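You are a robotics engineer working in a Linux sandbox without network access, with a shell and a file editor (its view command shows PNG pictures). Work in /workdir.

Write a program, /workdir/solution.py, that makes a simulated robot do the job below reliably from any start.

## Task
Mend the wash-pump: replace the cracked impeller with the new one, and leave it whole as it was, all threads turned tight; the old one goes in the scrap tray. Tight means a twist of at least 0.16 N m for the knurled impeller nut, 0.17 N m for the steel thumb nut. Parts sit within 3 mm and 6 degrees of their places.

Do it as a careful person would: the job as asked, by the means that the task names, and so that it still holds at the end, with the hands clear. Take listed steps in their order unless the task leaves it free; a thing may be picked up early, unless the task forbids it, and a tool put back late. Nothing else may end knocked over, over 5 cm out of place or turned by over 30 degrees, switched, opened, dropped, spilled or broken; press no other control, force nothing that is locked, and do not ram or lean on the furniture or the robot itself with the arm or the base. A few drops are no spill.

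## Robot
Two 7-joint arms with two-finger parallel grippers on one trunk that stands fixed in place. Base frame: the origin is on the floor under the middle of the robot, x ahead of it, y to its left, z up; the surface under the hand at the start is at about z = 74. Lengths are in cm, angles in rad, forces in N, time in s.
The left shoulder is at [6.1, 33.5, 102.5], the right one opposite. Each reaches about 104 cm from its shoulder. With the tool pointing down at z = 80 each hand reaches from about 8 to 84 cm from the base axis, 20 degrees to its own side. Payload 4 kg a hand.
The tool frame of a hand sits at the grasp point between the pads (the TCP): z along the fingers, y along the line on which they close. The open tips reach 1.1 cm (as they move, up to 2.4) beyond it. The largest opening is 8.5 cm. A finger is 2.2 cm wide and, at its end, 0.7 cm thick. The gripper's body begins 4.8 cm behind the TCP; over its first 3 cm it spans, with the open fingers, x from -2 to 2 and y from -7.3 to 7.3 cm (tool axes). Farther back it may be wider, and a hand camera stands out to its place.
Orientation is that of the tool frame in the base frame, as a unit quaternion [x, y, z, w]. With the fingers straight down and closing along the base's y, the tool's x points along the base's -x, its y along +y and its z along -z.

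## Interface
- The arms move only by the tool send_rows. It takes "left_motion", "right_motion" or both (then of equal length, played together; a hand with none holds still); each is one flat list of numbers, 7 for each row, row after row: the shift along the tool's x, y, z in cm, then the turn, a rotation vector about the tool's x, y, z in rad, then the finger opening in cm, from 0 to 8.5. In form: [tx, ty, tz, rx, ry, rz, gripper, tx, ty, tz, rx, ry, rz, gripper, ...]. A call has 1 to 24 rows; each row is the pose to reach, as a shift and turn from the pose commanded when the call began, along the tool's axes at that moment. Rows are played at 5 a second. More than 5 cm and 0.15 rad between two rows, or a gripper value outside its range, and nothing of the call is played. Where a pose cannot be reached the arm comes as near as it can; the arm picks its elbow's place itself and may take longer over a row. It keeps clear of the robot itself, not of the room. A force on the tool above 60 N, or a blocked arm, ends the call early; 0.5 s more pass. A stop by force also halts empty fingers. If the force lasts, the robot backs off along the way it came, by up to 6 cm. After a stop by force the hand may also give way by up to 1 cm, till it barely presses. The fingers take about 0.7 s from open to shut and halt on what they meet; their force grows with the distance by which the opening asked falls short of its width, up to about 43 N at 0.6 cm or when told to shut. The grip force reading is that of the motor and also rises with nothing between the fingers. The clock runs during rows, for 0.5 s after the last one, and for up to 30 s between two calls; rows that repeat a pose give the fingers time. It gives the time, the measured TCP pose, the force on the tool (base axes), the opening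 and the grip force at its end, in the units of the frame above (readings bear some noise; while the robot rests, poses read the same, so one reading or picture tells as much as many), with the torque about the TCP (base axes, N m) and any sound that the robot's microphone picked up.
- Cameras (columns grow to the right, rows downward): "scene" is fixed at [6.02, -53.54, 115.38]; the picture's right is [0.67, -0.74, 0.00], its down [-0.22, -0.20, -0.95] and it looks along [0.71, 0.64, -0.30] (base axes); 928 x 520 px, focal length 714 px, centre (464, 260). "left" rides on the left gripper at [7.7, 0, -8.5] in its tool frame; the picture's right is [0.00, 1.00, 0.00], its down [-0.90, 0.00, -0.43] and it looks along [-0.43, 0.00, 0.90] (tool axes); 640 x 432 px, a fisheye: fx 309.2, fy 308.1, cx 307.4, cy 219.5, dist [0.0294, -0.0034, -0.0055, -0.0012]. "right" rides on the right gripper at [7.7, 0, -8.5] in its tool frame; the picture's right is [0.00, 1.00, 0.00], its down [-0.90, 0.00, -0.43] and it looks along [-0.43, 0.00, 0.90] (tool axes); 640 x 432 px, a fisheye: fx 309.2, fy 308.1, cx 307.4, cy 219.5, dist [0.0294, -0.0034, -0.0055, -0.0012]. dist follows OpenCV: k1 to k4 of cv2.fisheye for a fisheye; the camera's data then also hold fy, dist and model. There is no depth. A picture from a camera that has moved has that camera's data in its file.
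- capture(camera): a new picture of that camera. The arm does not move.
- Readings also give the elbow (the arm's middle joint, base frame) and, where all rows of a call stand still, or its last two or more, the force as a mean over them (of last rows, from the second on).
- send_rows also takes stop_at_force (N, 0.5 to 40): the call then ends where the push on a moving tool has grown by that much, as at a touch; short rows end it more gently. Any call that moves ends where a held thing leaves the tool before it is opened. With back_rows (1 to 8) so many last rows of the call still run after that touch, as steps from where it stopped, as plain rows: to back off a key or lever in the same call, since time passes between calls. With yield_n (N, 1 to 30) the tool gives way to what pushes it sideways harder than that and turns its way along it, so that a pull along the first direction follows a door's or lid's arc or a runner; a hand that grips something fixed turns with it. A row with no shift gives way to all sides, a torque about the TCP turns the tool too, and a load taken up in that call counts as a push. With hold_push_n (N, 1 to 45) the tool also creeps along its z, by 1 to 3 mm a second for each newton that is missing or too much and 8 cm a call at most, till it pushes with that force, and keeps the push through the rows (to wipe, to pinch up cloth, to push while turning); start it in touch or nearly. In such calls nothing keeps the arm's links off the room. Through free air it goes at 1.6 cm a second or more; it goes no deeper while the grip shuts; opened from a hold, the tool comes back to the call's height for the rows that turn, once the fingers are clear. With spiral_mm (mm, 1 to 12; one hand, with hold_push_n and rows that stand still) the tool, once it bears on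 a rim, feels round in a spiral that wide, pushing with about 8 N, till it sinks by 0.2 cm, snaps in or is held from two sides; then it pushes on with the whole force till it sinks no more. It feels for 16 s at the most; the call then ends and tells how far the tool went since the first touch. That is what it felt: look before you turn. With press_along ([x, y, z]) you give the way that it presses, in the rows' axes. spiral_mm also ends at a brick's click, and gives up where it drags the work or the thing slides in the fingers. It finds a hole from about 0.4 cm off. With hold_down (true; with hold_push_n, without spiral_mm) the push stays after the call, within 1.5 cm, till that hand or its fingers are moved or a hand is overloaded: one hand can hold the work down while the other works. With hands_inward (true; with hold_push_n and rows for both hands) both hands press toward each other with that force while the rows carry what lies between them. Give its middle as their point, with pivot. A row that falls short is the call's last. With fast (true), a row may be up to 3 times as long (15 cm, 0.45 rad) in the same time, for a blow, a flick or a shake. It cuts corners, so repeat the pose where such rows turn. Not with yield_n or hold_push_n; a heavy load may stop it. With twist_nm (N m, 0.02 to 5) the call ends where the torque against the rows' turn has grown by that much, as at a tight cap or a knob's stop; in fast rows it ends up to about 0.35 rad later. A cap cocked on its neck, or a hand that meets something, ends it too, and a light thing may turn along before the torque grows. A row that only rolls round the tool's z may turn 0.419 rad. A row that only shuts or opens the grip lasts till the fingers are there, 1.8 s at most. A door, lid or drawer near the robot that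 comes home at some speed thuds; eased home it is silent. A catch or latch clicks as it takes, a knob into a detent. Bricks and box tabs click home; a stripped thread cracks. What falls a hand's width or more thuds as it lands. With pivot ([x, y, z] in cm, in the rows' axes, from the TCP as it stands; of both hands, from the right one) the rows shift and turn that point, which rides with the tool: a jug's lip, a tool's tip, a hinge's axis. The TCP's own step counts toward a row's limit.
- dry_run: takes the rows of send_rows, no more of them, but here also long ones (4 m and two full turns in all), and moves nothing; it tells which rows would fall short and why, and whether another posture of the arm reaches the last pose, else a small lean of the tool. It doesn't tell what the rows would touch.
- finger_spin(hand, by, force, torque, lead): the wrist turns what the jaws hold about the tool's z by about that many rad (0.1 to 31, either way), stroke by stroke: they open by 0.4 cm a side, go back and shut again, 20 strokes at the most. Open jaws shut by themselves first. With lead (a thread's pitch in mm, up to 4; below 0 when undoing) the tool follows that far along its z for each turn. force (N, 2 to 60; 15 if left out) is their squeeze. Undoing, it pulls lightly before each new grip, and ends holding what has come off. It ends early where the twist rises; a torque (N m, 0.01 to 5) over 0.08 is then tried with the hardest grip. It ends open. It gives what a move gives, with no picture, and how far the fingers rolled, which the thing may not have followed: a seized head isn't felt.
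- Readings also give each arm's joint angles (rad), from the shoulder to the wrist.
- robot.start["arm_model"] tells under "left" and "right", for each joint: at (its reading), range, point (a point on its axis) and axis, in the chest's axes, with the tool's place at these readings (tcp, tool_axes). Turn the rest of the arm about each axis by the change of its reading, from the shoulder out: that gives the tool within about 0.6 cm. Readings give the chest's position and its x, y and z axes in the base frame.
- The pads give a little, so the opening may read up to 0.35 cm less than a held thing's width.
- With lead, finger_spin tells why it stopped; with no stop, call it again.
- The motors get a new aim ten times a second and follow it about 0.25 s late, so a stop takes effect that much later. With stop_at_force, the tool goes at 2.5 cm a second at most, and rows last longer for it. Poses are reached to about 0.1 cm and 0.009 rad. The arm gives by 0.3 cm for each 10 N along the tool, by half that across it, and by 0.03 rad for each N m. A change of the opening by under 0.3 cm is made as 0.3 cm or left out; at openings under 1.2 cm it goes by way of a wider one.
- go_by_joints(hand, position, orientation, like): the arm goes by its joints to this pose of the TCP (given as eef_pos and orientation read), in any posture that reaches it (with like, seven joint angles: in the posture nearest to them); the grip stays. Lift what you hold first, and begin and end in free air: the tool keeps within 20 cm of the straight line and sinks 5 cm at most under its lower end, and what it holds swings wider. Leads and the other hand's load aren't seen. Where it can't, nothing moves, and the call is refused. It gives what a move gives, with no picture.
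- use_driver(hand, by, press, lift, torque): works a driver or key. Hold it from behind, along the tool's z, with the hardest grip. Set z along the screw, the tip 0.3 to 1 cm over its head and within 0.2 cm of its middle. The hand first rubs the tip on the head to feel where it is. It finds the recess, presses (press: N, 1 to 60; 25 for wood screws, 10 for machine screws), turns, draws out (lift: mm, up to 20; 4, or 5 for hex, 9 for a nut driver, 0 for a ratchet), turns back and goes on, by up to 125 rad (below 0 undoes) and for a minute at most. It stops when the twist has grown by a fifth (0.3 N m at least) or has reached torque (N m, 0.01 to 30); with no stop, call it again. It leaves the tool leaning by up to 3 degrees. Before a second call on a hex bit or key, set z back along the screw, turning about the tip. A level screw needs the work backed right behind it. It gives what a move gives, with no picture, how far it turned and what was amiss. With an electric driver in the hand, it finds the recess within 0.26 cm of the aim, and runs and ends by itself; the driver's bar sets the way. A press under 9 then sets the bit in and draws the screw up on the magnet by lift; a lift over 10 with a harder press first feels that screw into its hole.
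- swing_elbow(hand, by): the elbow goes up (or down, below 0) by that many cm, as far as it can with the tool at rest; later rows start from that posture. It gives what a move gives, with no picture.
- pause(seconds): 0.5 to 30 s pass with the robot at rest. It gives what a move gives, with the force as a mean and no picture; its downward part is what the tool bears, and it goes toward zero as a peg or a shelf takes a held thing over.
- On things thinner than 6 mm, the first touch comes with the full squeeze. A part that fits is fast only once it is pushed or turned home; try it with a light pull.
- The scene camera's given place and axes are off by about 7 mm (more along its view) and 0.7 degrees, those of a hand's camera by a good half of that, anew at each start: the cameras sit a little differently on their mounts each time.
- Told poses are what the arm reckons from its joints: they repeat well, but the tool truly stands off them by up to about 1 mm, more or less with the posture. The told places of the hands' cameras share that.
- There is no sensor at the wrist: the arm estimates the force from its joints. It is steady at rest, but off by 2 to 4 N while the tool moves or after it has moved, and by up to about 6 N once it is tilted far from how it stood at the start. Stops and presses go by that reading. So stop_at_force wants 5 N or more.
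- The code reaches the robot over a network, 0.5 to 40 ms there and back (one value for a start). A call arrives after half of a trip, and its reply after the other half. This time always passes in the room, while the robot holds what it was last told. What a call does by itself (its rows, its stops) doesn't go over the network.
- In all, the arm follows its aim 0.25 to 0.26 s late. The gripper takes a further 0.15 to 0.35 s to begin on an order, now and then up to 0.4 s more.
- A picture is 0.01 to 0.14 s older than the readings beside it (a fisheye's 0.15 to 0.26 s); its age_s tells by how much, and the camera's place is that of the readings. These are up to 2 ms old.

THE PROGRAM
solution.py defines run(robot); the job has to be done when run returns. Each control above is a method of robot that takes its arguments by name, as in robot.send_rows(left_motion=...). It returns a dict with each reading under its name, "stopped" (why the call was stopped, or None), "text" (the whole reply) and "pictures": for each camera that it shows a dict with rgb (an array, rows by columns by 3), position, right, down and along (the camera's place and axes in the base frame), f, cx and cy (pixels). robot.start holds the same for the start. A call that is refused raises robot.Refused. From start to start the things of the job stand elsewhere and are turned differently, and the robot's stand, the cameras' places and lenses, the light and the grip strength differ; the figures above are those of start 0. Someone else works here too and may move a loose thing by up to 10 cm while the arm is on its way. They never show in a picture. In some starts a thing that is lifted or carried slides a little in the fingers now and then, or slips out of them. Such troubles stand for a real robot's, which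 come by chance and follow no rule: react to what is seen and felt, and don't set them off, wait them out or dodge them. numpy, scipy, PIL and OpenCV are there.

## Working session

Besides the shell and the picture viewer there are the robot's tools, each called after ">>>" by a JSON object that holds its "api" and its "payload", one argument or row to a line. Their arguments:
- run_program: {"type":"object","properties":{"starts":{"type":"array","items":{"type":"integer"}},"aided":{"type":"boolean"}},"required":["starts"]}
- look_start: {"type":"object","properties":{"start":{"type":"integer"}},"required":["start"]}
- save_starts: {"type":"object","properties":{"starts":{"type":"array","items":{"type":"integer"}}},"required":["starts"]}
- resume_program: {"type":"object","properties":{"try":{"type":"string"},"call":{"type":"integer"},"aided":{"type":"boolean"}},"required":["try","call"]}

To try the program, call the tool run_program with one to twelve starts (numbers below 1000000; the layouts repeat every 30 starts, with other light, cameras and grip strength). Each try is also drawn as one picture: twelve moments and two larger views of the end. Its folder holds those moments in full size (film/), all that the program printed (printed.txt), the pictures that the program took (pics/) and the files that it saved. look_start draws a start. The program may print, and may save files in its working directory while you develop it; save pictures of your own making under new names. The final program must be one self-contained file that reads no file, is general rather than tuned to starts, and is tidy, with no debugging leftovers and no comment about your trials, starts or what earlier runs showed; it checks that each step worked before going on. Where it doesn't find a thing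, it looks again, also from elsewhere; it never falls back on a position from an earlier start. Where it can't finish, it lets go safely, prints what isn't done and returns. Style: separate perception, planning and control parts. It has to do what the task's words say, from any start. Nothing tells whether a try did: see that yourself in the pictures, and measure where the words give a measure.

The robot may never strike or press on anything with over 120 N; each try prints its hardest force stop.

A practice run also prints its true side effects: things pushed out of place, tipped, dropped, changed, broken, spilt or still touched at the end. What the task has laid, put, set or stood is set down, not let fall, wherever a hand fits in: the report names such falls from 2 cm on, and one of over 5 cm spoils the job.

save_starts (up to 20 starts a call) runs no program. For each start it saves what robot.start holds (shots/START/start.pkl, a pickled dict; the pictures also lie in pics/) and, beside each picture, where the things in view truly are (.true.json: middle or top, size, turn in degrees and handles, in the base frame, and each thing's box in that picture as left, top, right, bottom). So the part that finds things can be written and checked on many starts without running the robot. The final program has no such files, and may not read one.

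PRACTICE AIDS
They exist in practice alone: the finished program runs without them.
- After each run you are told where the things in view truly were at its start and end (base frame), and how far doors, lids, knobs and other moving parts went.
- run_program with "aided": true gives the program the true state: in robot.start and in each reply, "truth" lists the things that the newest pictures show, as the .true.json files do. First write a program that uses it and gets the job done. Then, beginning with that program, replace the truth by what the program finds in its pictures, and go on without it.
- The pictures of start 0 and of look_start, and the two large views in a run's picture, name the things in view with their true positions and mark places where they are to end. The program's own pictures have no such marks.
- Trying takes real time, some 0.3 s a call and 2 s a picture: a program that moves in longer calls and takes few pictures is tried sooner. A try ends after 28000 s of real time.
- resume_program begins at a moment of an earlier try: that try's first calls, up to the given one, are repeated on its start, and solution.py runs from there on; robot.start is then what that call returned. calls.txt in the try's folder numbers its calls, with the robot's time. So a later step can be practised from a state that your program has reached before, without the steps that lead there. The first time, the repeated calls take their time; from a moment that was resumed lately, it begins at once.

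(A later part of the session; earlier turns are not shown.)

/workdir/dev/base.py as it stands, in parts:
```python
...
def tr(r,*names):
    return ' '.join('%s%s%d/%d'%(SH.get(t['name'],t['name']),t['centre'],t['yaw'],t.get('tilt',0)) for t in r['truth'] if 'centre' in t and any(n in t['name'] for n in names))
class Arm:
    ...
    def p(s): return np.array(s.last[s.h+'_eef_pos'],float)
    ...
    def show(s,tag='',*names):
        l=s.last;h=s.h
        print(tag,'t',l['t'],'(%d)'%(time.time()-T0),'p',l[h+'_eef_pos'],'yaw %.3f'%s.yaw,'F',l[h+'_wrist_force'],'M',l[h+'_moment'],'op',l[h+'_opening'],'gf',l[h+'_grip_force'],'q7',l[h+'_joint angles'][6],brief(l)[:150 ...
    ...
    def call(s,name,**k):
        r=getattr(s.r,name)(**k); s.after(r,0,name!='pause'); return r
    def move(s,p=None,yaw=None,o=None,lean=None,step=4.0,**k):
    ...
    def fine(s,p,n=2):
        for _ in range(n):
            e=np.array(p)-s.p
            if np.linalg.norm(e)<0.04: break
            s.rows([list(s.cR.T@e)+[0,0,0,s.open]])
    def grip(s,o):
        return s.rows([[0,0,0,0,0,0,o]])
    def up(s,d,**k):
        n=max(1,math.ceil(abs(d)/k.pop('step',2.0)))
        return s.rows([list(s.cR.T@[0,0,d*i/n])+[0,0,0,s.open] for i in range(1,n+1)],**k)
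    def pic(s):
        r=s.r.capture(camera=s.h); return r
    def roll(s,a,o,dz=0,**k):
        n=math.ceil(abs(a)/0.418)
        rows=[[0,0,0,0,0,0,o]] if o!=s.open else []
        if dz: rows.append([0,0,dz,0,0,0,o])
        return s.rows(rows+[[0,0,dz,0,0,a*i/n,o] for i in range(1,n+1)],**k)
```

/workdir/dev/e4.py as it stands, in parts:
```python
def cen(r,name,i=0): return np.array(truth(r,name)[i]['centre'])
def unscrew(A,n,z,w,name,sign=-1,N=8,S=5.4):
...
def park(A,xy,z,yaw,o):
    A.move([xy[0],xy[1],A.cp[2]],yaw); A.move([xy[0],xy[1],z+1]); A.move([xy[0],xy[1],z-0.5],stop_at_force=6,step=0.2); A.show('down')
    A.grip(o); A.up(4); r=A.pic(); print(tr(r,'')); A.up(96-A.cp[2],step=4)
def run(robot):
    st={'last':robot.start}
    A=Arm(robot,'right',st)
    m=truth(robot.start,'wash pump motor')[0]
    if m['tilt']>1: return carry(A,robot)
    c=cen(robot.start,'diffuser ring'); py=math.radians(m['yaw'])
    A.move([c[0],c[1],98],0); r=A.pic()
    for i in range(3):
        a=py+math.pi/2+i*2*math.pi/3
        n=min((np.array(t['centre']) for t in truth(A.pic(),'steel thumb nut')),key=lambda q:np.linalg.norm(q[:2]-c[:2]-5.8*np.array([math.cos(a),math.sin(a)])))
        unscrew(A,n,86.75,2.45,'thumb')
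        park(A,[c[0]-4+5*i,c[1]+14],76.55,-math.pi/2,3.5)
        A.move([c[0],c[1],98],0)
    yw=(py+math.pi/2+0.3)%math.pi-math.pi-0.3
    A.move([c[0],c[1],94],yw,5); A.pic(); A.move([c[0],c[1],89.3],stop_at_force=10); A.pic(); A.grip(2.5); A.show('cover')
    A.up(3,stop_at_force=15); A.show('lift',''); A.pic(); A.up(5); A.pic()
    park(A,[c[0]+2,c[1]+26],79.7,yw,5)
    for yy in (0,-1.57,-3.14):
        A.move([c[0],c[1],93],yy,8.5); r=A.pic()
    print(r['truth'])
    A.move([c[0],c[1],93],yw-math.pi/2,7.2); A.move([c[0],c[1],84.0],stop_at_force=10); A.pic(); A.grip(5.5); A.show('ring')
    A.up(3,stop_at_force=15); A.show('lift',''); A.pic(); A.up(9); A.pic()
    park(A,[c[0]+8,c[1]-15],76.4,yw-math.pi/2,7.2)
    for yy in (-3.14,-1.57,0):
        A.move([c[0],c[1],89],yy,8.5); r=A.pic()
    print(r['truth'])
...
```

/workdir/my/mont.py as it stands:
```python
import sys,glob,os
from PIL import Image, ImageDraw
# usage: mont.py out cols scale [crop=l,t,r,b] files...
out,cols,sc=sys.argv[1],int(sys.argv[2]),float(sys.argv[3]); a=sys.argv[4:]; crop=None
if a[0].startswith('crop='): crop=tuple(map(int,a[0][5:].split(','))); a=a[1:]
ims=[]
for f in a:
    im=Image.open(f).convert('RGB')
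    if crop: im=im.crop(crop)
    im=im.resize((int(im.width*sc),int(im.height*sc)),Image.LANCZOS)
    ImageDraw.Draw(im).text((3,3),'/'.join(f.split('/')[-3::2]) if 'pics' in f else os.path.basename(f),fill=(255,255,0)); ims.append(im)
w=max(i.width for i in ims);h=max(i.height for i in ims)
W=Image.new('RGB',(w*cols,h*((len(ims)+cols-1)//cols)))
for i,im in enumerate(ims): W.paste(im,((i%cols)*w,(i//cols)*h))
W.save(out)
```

```bash
cd /workdir; cut -c1-330 runs/006_start1/printed.txt | head -14; tail -4 runs/006_start1/calls.txt; p=runs/006_start8/pics; python3 my/mont.py my/a.png 3 1.0 $(ls $p/*right.png | tail -8) ; python3 my/mont.py my/b.png 3 2.0 crop=350,130,660,360 runs/006_start8/film/{00,05,07,09,10,11}*.png
```

```text
at t 15.7 (16) p [65.86, -14.76, 86.68] yaw -5.298 F [-0.9, -0.3, -0.1] M [0.12, 0.09, 0.09] op 3.35 gf 0.0 q7 -2.424  motor[60.1, -15.5, 80.0]-83/0 tn[65.9, -14.8, 84.9]-83/0 tn[56.7, -10.8, 84.9]-83/0 tn[57.8, -20.8, 84.9]-83/0
spin t 21.9 (42) p [65.84, -14.79, 86.85] yaw 0.104 F [-0.6, -0.9, 1.5] M [0.21, 0.11, 0.09] op 2.4 gf 19.8 q7 2.426  motor[60.1, -15.5, 80.0]-83/0 tn[65.9, -14.8, 85.0]-137/0 tn[56.7, -10.8, 84.9]-83/0 tn[57.8, -20.8, 84.9]-83/0
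spin t 33.9 (72) p [65.8, -14.8, 86.91] yaw 0.104 F [-2.0, -0.6, 2.2] M [-0.04, 0.08, 0.1] op 2.48 gf 25.2 q7 2.436  motor[60.1, -15.5, 80.0]-83/0 tn[65.9, -14.8, 85.0]174/0 tn[56.7, -10.8, 84.9]-83/0 tn[57.8, -20.8, 84.9]-83/0
spin t 45.8 (104) p [65.85, -14.79, 86.99] yaw 0.100 F [-1.3, -0.2, 1.5] M [-0.03, 0.07, 0.3] op 2.4 gf 18.6 q7 2.435  motor[60.1, -15.5, 80.0]-83/0 tn[65.9, -14.8, 85.1]115/0 tn[56.7, -10.8, 84.9]-83/0 tn[57.8, -20.8, 84.9]-83/0
spin t 57.9 (134) p [65.86, -14.79, 87.07] yaw 0.104 F [-0.2, -0.2, 1.6] M [0.06, 0.28, 0.08] op 2.48 gf 24.8 q7 2.452  motor[60.1, -15.5, 80.0]-83/0 tn[65.9, -14.8, 85.2]66/0 tn[56.7, -10.8, 84.9]-83/0 tn[57.8, -20.8, 84.9]-83/0
spin t 70.1 (165) p [65.82, -14.8, 87.2] yaw 0.106 F [-3.0, -0.9, 2.5] M [0.05, 0.02, -0.07] op 2.4 gf 18.5 q7 2.484  motor[60.1, -15.5, 80.0]-83/0 tn[65.9, -14.8, 85.3]8/0 tn[56.7, -10.8, 84.9]-83/0 tn[57.8, -20.8, 84.9]-83/0
spin t 82.0 (192) p [65.86, -14.77, 87.28] yaw 0.102 F [-0.7, -0.7, 3.1] M [0.1, 0.11, 0.03] op 2.48 gf 24.9 q7 2.443  motor[60.1, -15.5, 80.0]-83/0 tn[65.9, -14.8, 85.4]-42/0 tn[56.7, -10.8, 84.9]-83/0 tn[57.8, -20.8, 84.9]-83/0
spin t 93.5 (220) p [65.92, -14.78, 87.37] yaw 0.102 F [0.3, -0.9, 1.5] M [0.11, 0.01, 0.1] op 2.4 gf 18.6 q7 2.454  motor[60.1, -15.5, 80.0]-83/0 tn[65.9, -14.8, 85.5]-101/0 tn[56.7, -10.8, 84.9]-83/0 tn[57.8, -20.8, 84.9]-83/0
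spin t 105.3 (247) p [65.91, -14.83, 87.4] yaw 0.102 F [-1.0, -1.0, 2.2] M [0.02, 0.22, 0.1] op 2.48 gf 25.0 q7 2.484  motor[60.1, -15.5, 80.0]-83/0 tn[65.9, -14.9, 85.5]-151/0 tn[56.7, -10.8, 84.9]-83/0 tn[57.8, -20.8, 84.9]-83/0
pull t 106.1 (249) p [65.86, -14.78, 87.85] yaw 0.100 F [-0.9, -0.5, 0.3] M [0.05, 0.05, -0.01] op 2.48 gf 24.5 q7 2.484  motor[60.1, -15.5, 80.0]-83/0 tn[65.9, -14.8, 85.9]-151/0 tn[56.7, -10.8, 84.9]-83/0 tn[57.8, -20.8, 84.9]-83/0
pull t 107.2 (251) p [65.85, -14.78, 89.4] yaw 0.100 F [-0.3, -0.8, -1.1] M [0.12, 0.08, 0.11] op 2.48 gf 25.4 q7 2.496  motor[60.1, -15.5, 80.0]-83/0 tn[65.8, -14.8, 87.5]-151/0 tn[56.7, -10.8, 84.9]-83/0 tn[57.8, -20.8, 84.9]-83/0
down t 115.5 (264) p [56.03, -1.44, 76.62] yaw -1.568 F [-1.3, 0.7, -0.7] M [-0.12, -0.01, 0.13] op 2.48 gf 25.1 q7 0.552 stopped in row 8 (right hand): the force on the tool changed by as much as was asked; the commanded pose now lies on the row's line, as far along as t 
motor[60.1, -15.5, 80.0]-83/0 new impeller[60.4, -30.4, 74.9]-86/0 ring[60.2, -15.5, 82.6]-83/0 cover[60.4, -15.5, 86.2]-83/0 tn[56.1, -1.5, 74.7]114/0 tn[56.7, -10.8, 84.9]-83/0 tn[57.8, -20.8, 84.9]-83/0 scrap tray[80.1, 12.3, 75.4]-73/0 wash pump leaflet[89.8, -26.4, 87.3]-101/0
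at t 135.9 (286) p [56.73, -10.75, 86.82] yaw -5.302 F [0.0, 2.5, 1.7] M [-0.06, 0.17, 0.24] op 3.48 gf 0.0 q7 -2.545  motor[60.1, -15.5, 80.0]-83/0 tn[56.1, -1.5, 74.7]114/0 tn[56.7, -10.8, 84.9]-83/0 tn[57.8, -20.8, 84.9]-83/0
67 235.5 s send_rows
68 236.6 s send_rows
69 237.6 s send_rows
70 237.6 s capture
```

View /workdir/my/a.png

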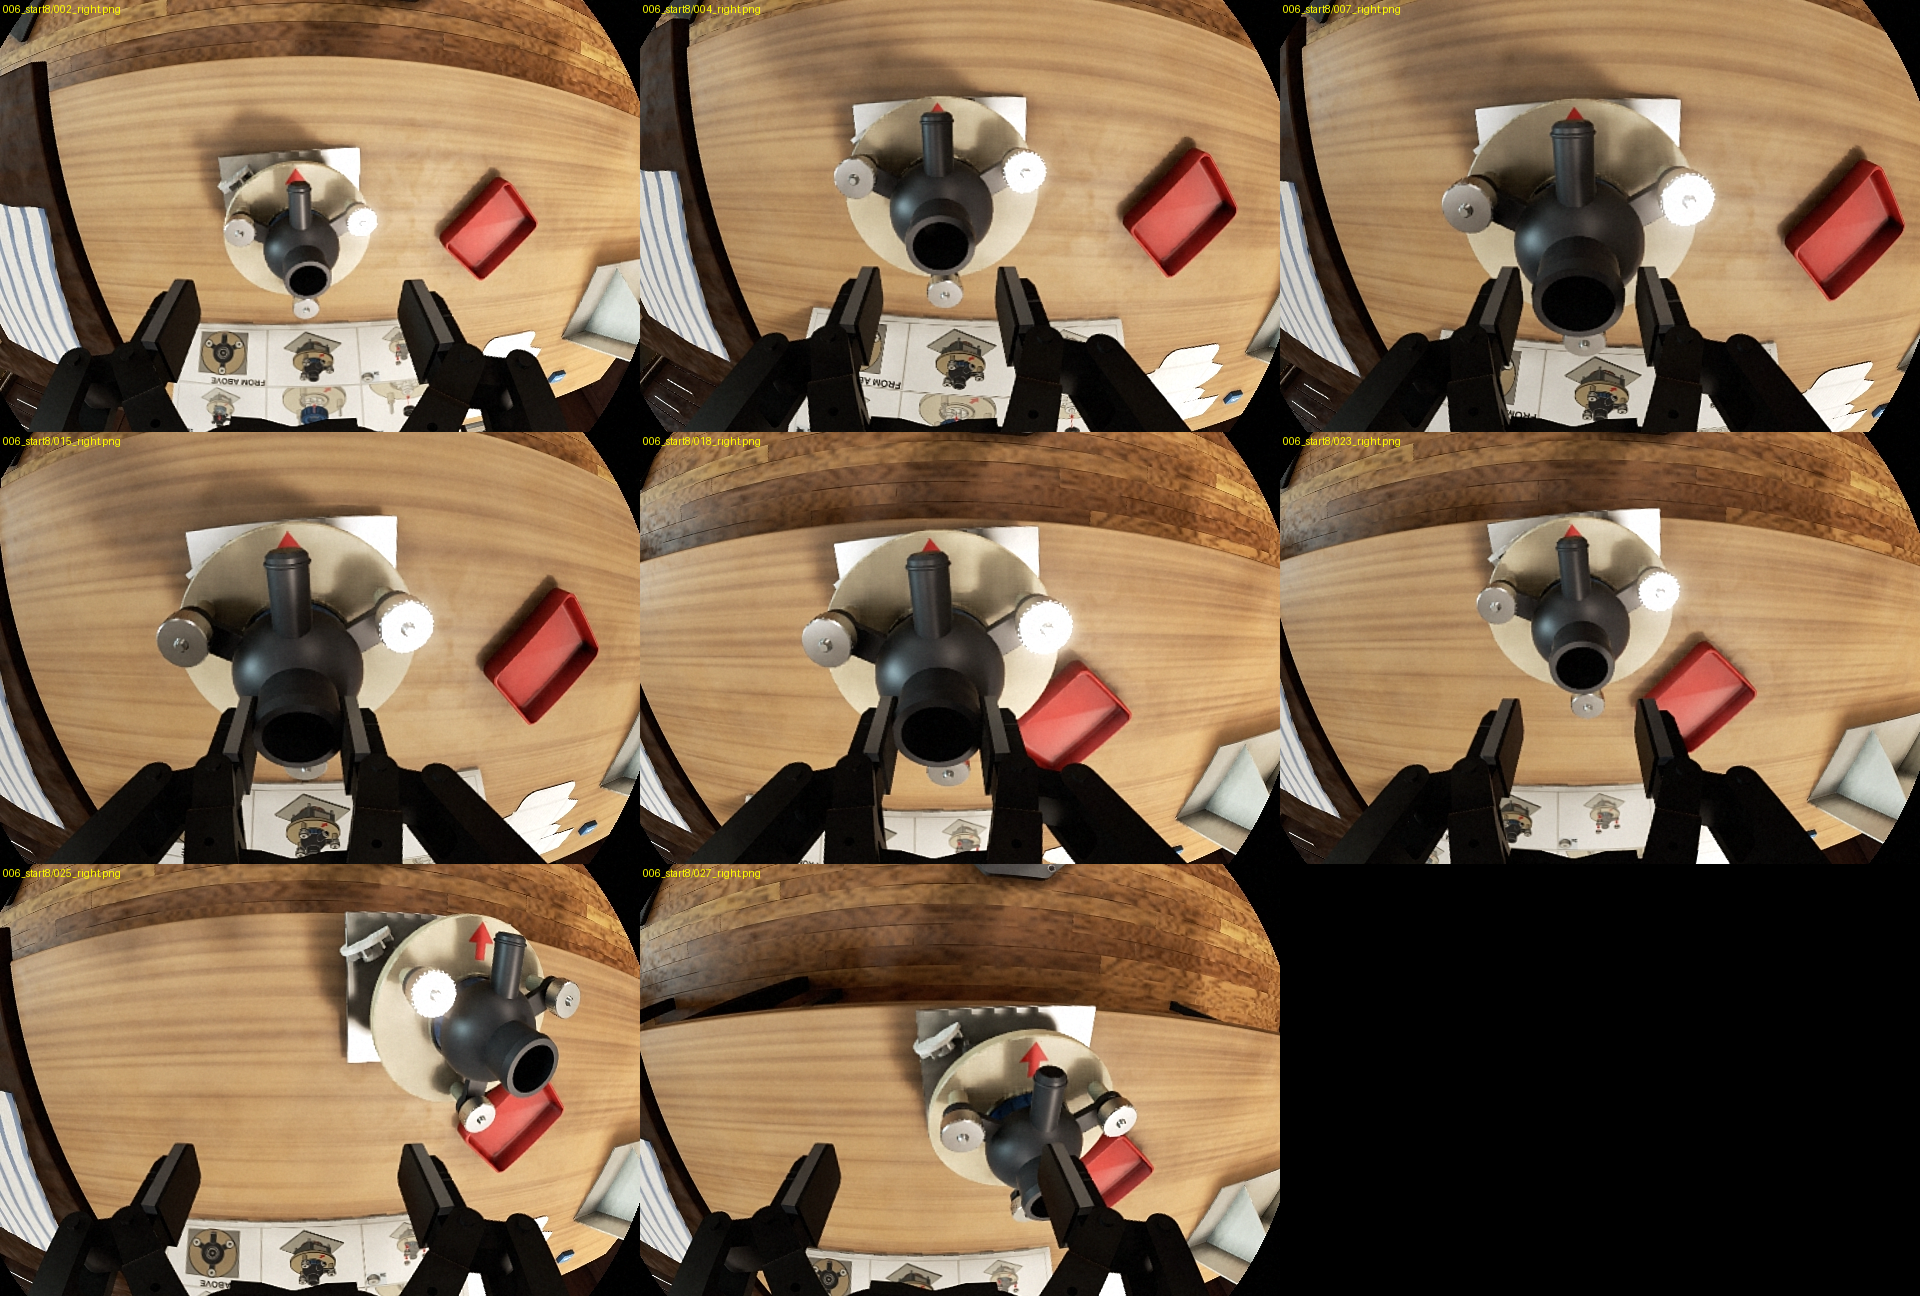

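```bash
cd /workdir; sed -i "s/t\['centre'\],t\['yaw'\]/t['centre'],t.get('yaw',0)/; s/if 'centre' in t and any/if 'centre' in t and 'mailer' not in t['name'] and any/" dev/base.py
python3 - <<'EOF'
s=open('dev/e4.py').read()
s=s[:s.index('def run')]+'''
def run(robot):
    st={'last':robot.start}
    A=Arm(robot,'right',st)
    c=np.array([60.15,-15.5,82.6]); py=math.radians(-83)
    A.up(96-A.cp[2],step=4)
    unscrew(A,[57.8,-20.8],86.75,2.45,'thumb')
    park(A,[c[0]+6,c[1]+14],76.55,-math.pi/2,3.5)
    A.move([c[0],c[1],98],0); A.pic()
    yw=py+math.pi/2
    A.move([c[0],c[1],94],yw,5); A.pic(); A.move([c[0],c[1],89.3],stop_at_force=10); A.pic(); A.grip(2.5); A.show('cover')
    A.up(3,stop_at_force=15); A.show('lift','cover'); A.pic(); A.up(5); A.pic()
    park(A,[c[0]+2,c[1]+26],79.7,yw,5)
    for yy in (0,-1.57):
        A.move([c[0],c[1],93],yy,8.5); r=A.pic()
    print(r['truth'])
    A.move([c[0],c[1],93],yw-math.pi/2,7.2); A.move([c[0],c[1],84.0],stop_at_force=10); A.pic(); A.grip(5.5); A.show('ring')
    A.up(3,stop_at_force=15); A.show('lift',''); A.pic(); A.up(9); A.pic()
    park(A,[c[0]+9,c[1]-15],76.4,yw-math.pi/2,7.2)
    for yy in (-3.14,-1.57,0):
        A.move([c[0],c[1],89],yy,8.5); r=A.pic()
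    print(r['truth'])
'''
open('dev/e5.py','w').write(s)
EOF
cat dev/base.py dev/e5.py > solution.py
```

```text
(no output)
```

>>> {"api": "resume_program", "payload": {
  "try": "006_start1",
  "call": 69,
  "aided": true
}}

```text
start 1: the program ran to its end; ended at 405 s after 77 calls; force stops 0; side effects: none; picture: runs/007_start1/film.png
truly, at the start (base frame, cm): wash pump motor middle [60.1, -15.5, 80.0], turned -83.0 degrees; new impeller middle [60.4, -30.4, 74.9], turned -86.0 degrees; diffuser ring middle [60.1, -15.5, 82.6], turned -83.0 degrees; pump cover middle [60.4, -15.5, 86.2], turned -83.0 degrees; steel thumb nut middle [65.9, -14.8, 84.9], turned -83.0 degrees; steel thumb nut middle [56.7, -10.8, 84.9], turned -83.0 degrees; steel thumb nut middle [57.8, -20.8, 84.9], turned -83.0 degrees; scrap top [80.1, 12.3, 74.4], turned -73.0 degrees
truly, at the end (base frame, cm): wash pump motor middle [60.1, -15.5, 80.0], turned -83.0 degrees; new impeller middle [60.4, -30.4, 74.9], turned -86.0 degrees; thrust collar middle [60.1, -15.5, 84.1], turned -83.0 degrees; diffuser ring middle [69.1, -30.5, 75.0], turned -83.0 degrees; pump cover middle [62.3, 7.2, 76.6], turned -83.0 degrees; knurled impeller nut middle [60.1, -15.5, 85.1], turned -83.0 degrees; steel thumb nut middle [56.1, -1.5, 74.7], turned 114.0 degrees; steel thumb nut middle [61.2, -1.6, 74.7], turned 113.0 degrees; steel thumb nut middle [66.2, -1.6, 74.7], turned 113.0 degrees; cracked impeller middle [60.1, -15.5, 82.8], turned -83.0 degrees; scrap top [80.1, 12.3, 74.4], turned -73.0 degrees; wash pump leaflet middle [89.8, -26.4, 87.3], turned -101.0 degrees; scrap tray middle [80.1, 12.3, 75.4], turned -73.0 degrees
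truly, parts that move: white mailer tuck flap turns from 90 (shut) to 0 (open) degrees: -0 at the start, -0 to -0 on the way, -0 at the end; white mailer left lid wing turns from 90 (shut) to 0 (open) degrees: 0 at the start, 0 to 0 on the way, 0 at the end; white mailer lid turns from 90 (shut) to 0 (open) degrees: -0 at the start, -0 to -0 on the way, -0 at the end
, -15.5, 85.1]-83/0 tn[56.1, -1.5, 74.7]114/0 tn[61.2, -1.6, 74.7]113/0 tn[66.2, -1.6, 74.7]113/0 cracked impeller[60.1, -15.5, 82.8]-83/0 wash pump leaflet[89.8, -26.4, 87.3]-101/0 scrap tray[80.1, 12.3, 75.4]-73/0
down t 390.5 (825) p [69.21, -30.44, 76.44] yaw -1.445 F [0.6, 0.0, -0.4] M [0.0, 0.09, 0.09] op 6.0 gf 18.2 q7 1.241 stopped in row 8 (right hand): the force on the tool changed by as much as was asked; the commanded pose now lies on the row's line, as far along as t 
motor[60.1, -15.5, 80.0]-83/0 new impeller[60.4, -30.4, 74.9]-86/0 ring[69.1, -30.5, 75.0]-83/0 cover[62.3, 7.2, 76.6]-83/0 tn[56.1, -1.5, 74.7]114/0 tn[61.2, -1.6, 74.7]113/0 tn[66.2, -1.6, 74.7]113/0 wash pump leaflet[89.8, -26.4, 87.3]-101/0 scrap tray[80.1, 12.3, 75.4]-73/0
[{'name': 'wash pump motor', 'centre': [60.1, -15.5, 80.0], 'size': [15.6, 14.4, 11.9], 'yaw': -83.0, 'tilt': 0, 'foot_top_z': [74.0, 85.9]}, {'name': 'new impeller', 'centre': [60.4, -30.4, 74.9], 'size': [4.4, 4.2, 1.8], 'yaw': -86.0, 'tilt': 0, 'foot_top_z': [74.0, 75.8]}, {'name': 'thrust collar', 'centre': [60.1, -15.5, 84.1], 'size': [2.2, 2.1, 0.8], 'yaw': -83.0, 'tilt': 0, 'foot_top_z': [83.7, 84.5]}, {'name': 'diffuser ring', 'centre': [69.1, -30.5, 75.0], 'size': [6.0, 6.0, 2.0], 'yaw': -83.0, 'tilt': 0, 'foot_top_z': [74.0, 76.0]}, {'name': 'pump cover', 'centre': [62.3, 7.2, 76.6], 'size': [12.2, 13.3, 5.2], 'yaw': -83.0, 'tilt': 0, 'foot_top_z':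 [74.0, 79.2]}, {'name': 'knurled impeller nut', 'centre': [60.1, -15.5, 85.1], 'size': [2.4, 2.3, 1.3], 'yaw': -83.0, 'tilt': 0, 'foot_top_z': [84.5, 85.8]}, {'name': 'steel thumb nut', 'centre': [56.1, -1.5, 74.7], 'size': [2.5, 2.4, 1.4], 'yaw': 114.0, 'tilt': 0, 'foot_top_z': [74.0, 75.4]}, {'name': 'steel thumb nut', 'centre': [61.2, -1.6, 74.7], 'size': [2.5, 2.4, 1.4], 'yaw': 113.0, 'tilt': 0, 'foot_top_z': [74.0, 75.4]}, {'name': 'steel thumb nut', 'centre': [66.2, -1.6, 74.7], 'size': [2.5, 2.4, 1.4], 'yaw': 113.0, 'tilt': 0, 'foot_top_z': [74.0, 75.4]}, {'name': 'cracked impeller', 'centre': [60.1, -15.5, 82.8], 'size': [4.4, 4.2, 1.8], 'yaw': -83.0, 'tilt': 0, 'foot_top_z': [81.9, 83.7]}, {'name': 'scrap', 'top': [80.1, 12.3, 74.4], 'size': [11.4, 9.4], 'yaw': -73.0}, {'name': 'wash pump leaflet', 'centre': [89.8, -26.4, 87.3], 'size': [42.0, 19.3, 26.5], 'yaw': -101.0, 'tilt': 0, 'foot_top_z': [74.0, 100.5]}, {'name': 'scrap tray', 'centre': [80.1, 12.3, 75.4], 'size': [12.0, 10.0, 2.8], 'yaw': -73.0, 'tilt': 0, 'foot_top_z': [74.0, 76.8]}]
```

```bash
cd /workdir; cut -c1-230 runs/007_start1/printed.txt | sed -n 9,30p; p=runs/007_start1/pics; ls $p/*right.png | tail -18; tail -5 runs/007_start1/calls.txt; python3 my/mont.py my/a.png 3 1.0 $(ls $p/*right.png | tail -16 | head -12) ; python3 my/mont.py my/b.png 2 1.5 $(ls $p/*right.png | tail -4)
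```

```text
spin t 334.4 (742) p [57.75, -20.81, 87.33] yaw 0.098 F [-0.1, 0.3, 0.3] M [-0.06, 0.12, 0.17] op 2.48 gf 25.3 q7 2.313  motor[60.1, -15.5, 80.0]-83/0 tn[56.1, -1.5, 74.7]114/0 tn[61.2, -1.6, 74.7]113/0 tn[57.9, -20.8, 85.5]-151/0
pull t 335.2 (744) p [57.79, -20.83, 87.85] yaw 0.094 F [1.2, -0.3, -0.1] M [0.06, 0.32, 0.08] op 2.48 gf 24.8 q7 2.318  motor[60.1, -15.5, 80.0]-83/0 tn[56.1, -1.5, 74.7]114/0 tn[61.2, -1.6, 74.7]113/0 tn[57.9, -20.9, 86.0]-152/0
pull t 336.3 (746) p [57.75, -20.86, 89.42] yaw 0.096 F [-1.2, 0.9, -1.4] M [-0.12, -0.01, 0.07] op 2.48 gf 25.4 q7 2.332  motor[60.1, -15.5, 80.0]-83/0 tn[56.1, -1.5, 74.7]114/0 tn[61.2, -1.6, 74.7]113/0 tn[57.8, -20.9, 87.6]-152
down t 344.6 (760) p [66.12, -1.49, 76.52] yaw -1.571 F [-0.6, -1.2, 0.7] M [0.23, -0.02, 0.16] op 2.48 gf 24.7 q7 0.782 stopped in row 8 (right hand): the force on the tool changed by as much as was asked; the commanded pose now 
motor[60.1, -15.5, 80.0]-83/0 new impeller[60.4, -30.4, 74.9]-86/0 ring[60.1, -15.5, 82.6]-83/0 cover[60.5, -15.5, 86.2]-83/0 tn[56.1, -1.5, 74.7]114/0 tn[61.2, -1.6, 74.7]113/0 tn[66.2, -1.6, 74.7]113/0 scrap tray[80.1, 12.3, 75.
cover t 356.0 (776) p [60.2, -15.43, 89.28] yaw 0.118 F [-0.3, -0.4, -0.7] M [0.16, 0.13, 0.03] op 3.6 gf 42.6 q7 2.375  
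lift t 357.7 (780) p [60.2, -15.5, 92.33] yaw 0.118 F [-0.6, 0.0, -0.3] M [0.03, 0.01, 0.03] op 3.6 gf 42.3 q7 2.402  cover[60.5, -15.5, 89.2]-83/0
down t 365.2 (792) p [61.94, 7.18, 79.65] yaw 0.120 F [-0.6, -0.5, 0.1] M [-0.02, 0.07, 0.1] op 3.6 gf 42.6 q7 2.311 stopped in row 8 (right hand): the force on the tool changed by as much as was asked; the commanded pose now lies
motor[60.1, -15.5, 80.0]-83/0 new impeller[60.4, -30.4, 74.9]-86/0 ring[60.1, -15.5, 82.6]-83/0 cover[62.3, 7.2, 76.6]-83/0 tn[56.1, -1.5, 74.7]114/0 tn[61.2, -1.6, 74.7]113/0 tn[66.2, -1.6, 74.7]113/0 scrap tray[80.1, 12.3, 75.4]
[{'name': 'wash pump motor', 'centre': [60.1, -15.5, 80.0], 'size': [15.6, 14.4, 11.9], 'yaw': -83.0, 'tilt': 0, 'foot_top_z': [74.0, 85.9]}, {'name': 'new impeller', 'centre': [60.4, -30.4, 74.9], 'size': [4.4, 4.2, 1.8], 'yaw': 
ring t 381.7 (810) p [60.12, -15.48, 84.03] yaw -1.445 F [0.5, 0.7, 0.4] M [-0.07, 0.19, 0.16] op 6.0 gf 18.8 q7 0.904  
lift t 383.4 (813) p [60.11, -15.47, 87.04] yaw -1.445 F [0.3, -0.3, -1.9] M [0.12, 0.07, 0.07] op 6.0 gf 18.5 q7 0.927  motor[60.1, -15.5, 80.0]-83/0 new impeller[60.4, -30.4, 74.9]-86/0 thrust collar[60.1, -15.5, 84.1]-83/0 ring
down t 390.5 (825) p [69.21, -30.44, 76.44] yaw -1.445 F [0.6, 0.0, -0.4] M [0.0, 0.09, 0.09] op 6.0 gf 18.2 q7 1.241 stopped in row 8 (right hand): the force on the tool changed by as much as was asked; the commanded pose now lie
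motor[60.1, -15.5, 80.0]-83/0 new impeller[60.4, -30.4, 74.9]-86/0 ring[69.1, -30.5, 75.0]-83/0 cover[62.3, 7.2, 76.6]-83/0 tn[56.1, -1.5, 74.7]114/0 tn[61.2, -1.6, 74.7]113/0 tn[66.2, -1.6, 74.7]113/0 wash pump leaflet[89.8, -26.
[{'name': 'wash pump motor', 'centre': [60.1, -15.5, 80.0], 'size': [15.6, 14.4, 11.9], 'yaw': -83.0, 'tilt': 0, 'foot_top_z': [74.0, 85.9]}, {'name': 'new impeller', 'centre': [60.4, -30.4, 74.9], 'size': [4.4, 4.2, 1.8], 'yaw': 
runs/007_start1/pics/107_right.png
runs/007_start1/pics/131_right.png
runs/007_start1/pics/139_right.png
runs/007_start1/pics/142_right.png
runs/007_start1/pics/144_right.png
runs/007_start1/pics/146_right.png
runs/007_start1/pics/149_right.png
runs/007_start1/pics/151_right.png
runs/007_start1/pics/158_right.png
runs/007_start1/pics/161_right.png
runs/007_start1/pics/163_right.png
runs/007_start1/pics/166_right.png
runs/007_start1/pics/169_right.png
runs/007_start1/pics/172_right.png
runs/007_start1/pics/178_right.png
runs/007_start1/pics/181_right.png
runs/007_start1/pics/183_right.png
runs/007_start1/pics/185_right.png
142 398.0 s capture
143 401.7 s send_rows
144 401.8 s capture
145 404.8 s send_rows
146 404.8 s capture
```

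View /workdir/my/a.png

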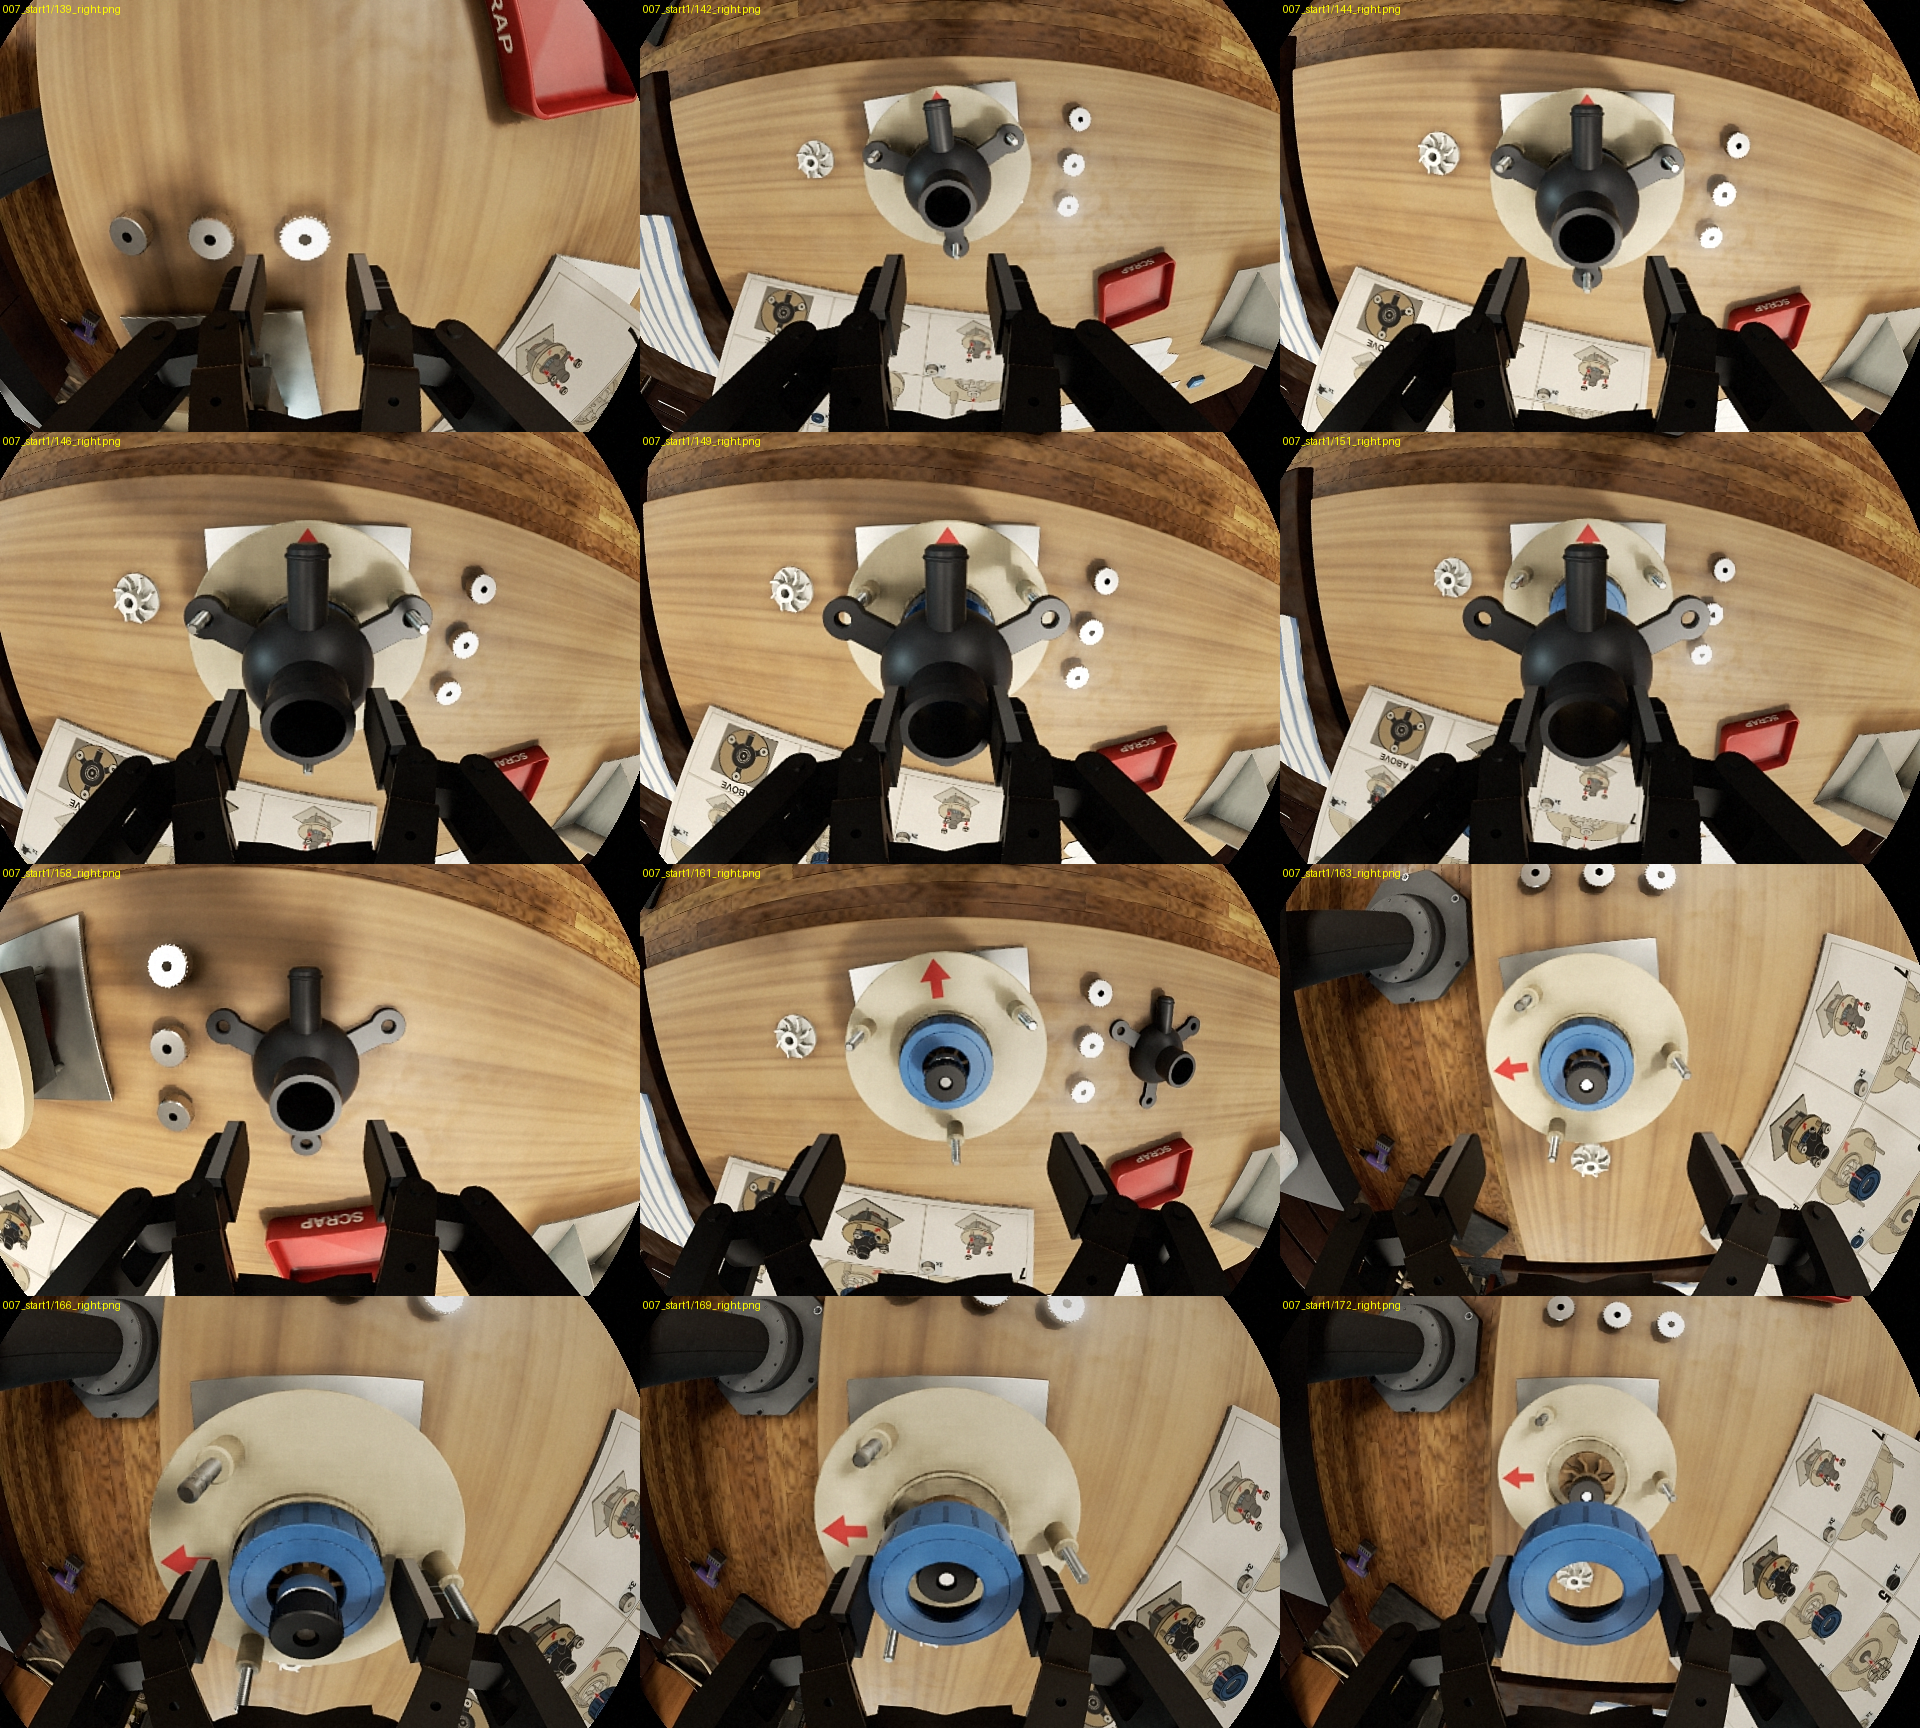

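View /workdir/my/b.png

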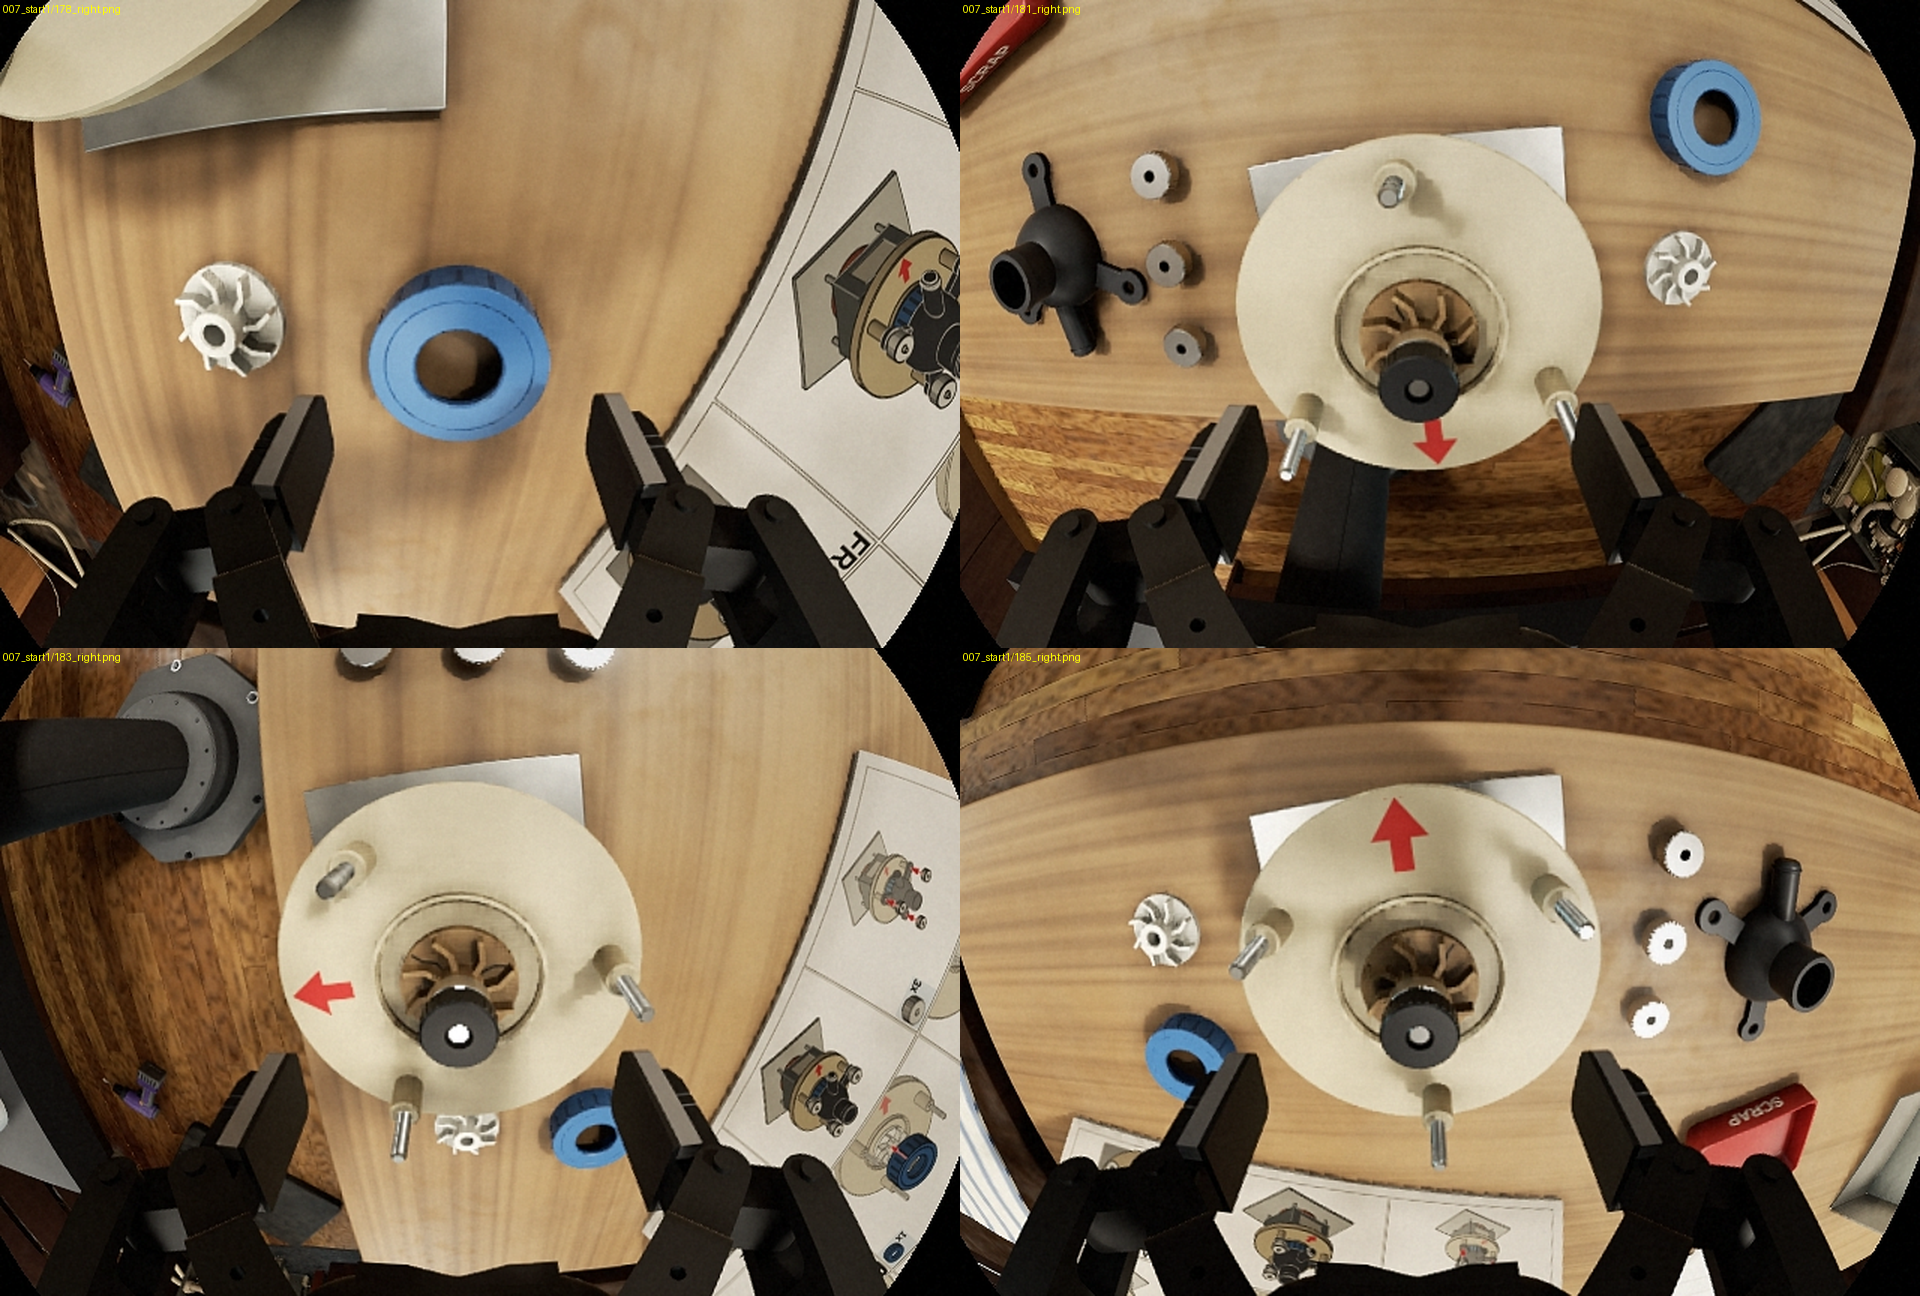

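```bash
cd /workdir; python3 - <<'EOF'
s=open('dev/e4.py').read()
s=s[:s.index('def run')]+'''
def run(robot):
    st={'last':robot.start}
    A=Arm(robot,'right',st)
    c=np.array([60.12,-15.5,82.6]); py=math.radians(-83)
    def at(xy,z,yaw=None,o=None):
        A.move([xy[0],xy[1],max(A.cp[2],z)],yaw,o); A.move([xy[0],xy[1],z]); A.fine([xy[0],xy[1],z])
    def touch(xy,z,tag,*n,f=6):
        A.move([A.cp[0],A.cp[1],z],stop_at_force=f,step=0.15); A.show(tag,*n)
    at(c,89.5,-5.0,3.3); A.pic()
    A.roll(-0.8,3.3,twist_nm=0.1); A.show('free twist'); A.roll(1.1,3.3,twist_nm=0.1); A.show('free twist')
    at(c,87.05,-5.3)
    A.grip(1.75); A.call('pause',seconds=0.5); A.show('grip','knurl')
    for k in range(4):
        A.roll(-0.1,1.75); A.show('loosen','knurl','motor','cracked')
    A.roll(-5.0,1.75,twist_nm=0.4); A.show('spin','knurl','motor','cracked')
    z0=A.cp[2]
    for k in range(10):
        A.roll(5.4,3.3,-0.085); A.roll(-5.4,1.75); A.show('spin','knurl','cracked')
        if k>=3:
            A.up(0.4); A.show('pull','knurl')
            if A.p[2]-A.cp[2]>-0.12 and cen(A.last,'knurled impeller nut')[2]>85.15+0.086*(k+2)+0.15: break
            A.up(-0.4)
    A.up(2.0,stop_at_force=8); A.show('off','knurl'); A.pic(); A.up(3)
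    pk=[c[0]+10,c[1]+9]; park(A,pk,76.5,-math.pi/2,3.3)
    at(c,89,0); A.pic()
    at(c,86.15); A.grip(1.5); A.show('collar','collar'); A.pic(); A.up(3,stop_at_force=8); A.show('off','collar'); A.pic(); A.up(3)
    pc=[c[0]+13,c[1]+4]; park(A,pc,76.4,-math.pi/2,3.3)
    at(c,89,0,2.4); A.pic(); at(c,86.3); A.pic(); touch(c,84.0,'vanes','cracked'); A.up(0.2); A.grip(0.8); A.show('hub','cracked'); A.pic()
    A.up(4.5,stop_at_force=15,step=0.5); A.show('off','cracked'); A.pic(); A.up(3)
    park(A,[c[0]+2,c[1]-24],77.3,0,2.4)
    at(c,88,0,6); A.pic(); at(c+[3,0,0],88,0); A.pic(); at(c+[-5,0,0],88,-math.pi/2); A.pic()
    n=[60.4,-30.4]
    A.up(5); at(n,80,0,2.4); A.pic(); touch(n,76,'vanes','new'); A.up(0.2); A.grip(0.8); A.show('hub','new'); zg=A.p[2]-74; A.pic()
    A.move([n[0],n[1],94]); at(c,86.4+zg,0); A.pic(); A.show('over','new')
    touch(c,81.5+zg,'on','new'); A.pic()
    A.grip(2.4); A.show('let go','new'); A.up(6); A.pic(); A.show('','new')
    A.up(3); at(pc,80,-math.pi/2,3.3); r=A.pic(); at(cen(r,'thrust collar'),76.45); A.grip(1.5); A.show('collar','collar'); zg=A.p[2]-74
    A.move([pc[0],pc[1],94]); at(c,86.4+zg,0); A.pic(); A.show('over','collar')
    touch(c,83.3+zg,'on','collar'); A.grip(3.3); A.show('let go','collar','new'); A.up(6); A.pic()
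    at(pk,80,-math.pi/2,3.3); r=A.pic(); at(cen(r,'knurled impeller nut'),76.55); A.grip(1.75); A.show('knut','knurl'); zg=A.p[2]-74
    A.move([pk[0],pk[1],94]); at(c,86.4+zg,0.1); A.pic(); A.show('over','knurl')
    touch(c,84.3+zg,'on','knurl'); A.pic()
    for k in range(10):
        r=A.roll(5.4,1.75,twist_nm=0.15); A.show('screw','knurl')
        if r['stopped']: break
        A.roll(-5.4,3.3,0.085)
    for k in range(5):
        A.roll(0.08,1.75); A.call('pause',seconds=0.5); A.show('tighten','knurl','motor')
    A.grip(3.3); A.call('pause',seconds=0.5); A.show('open','knurl')
'''
open('dev/e6.py','w').write(s)
EOF
cat dev/base.py dev/e6.py > solution.py
```

```text
(no output)
```

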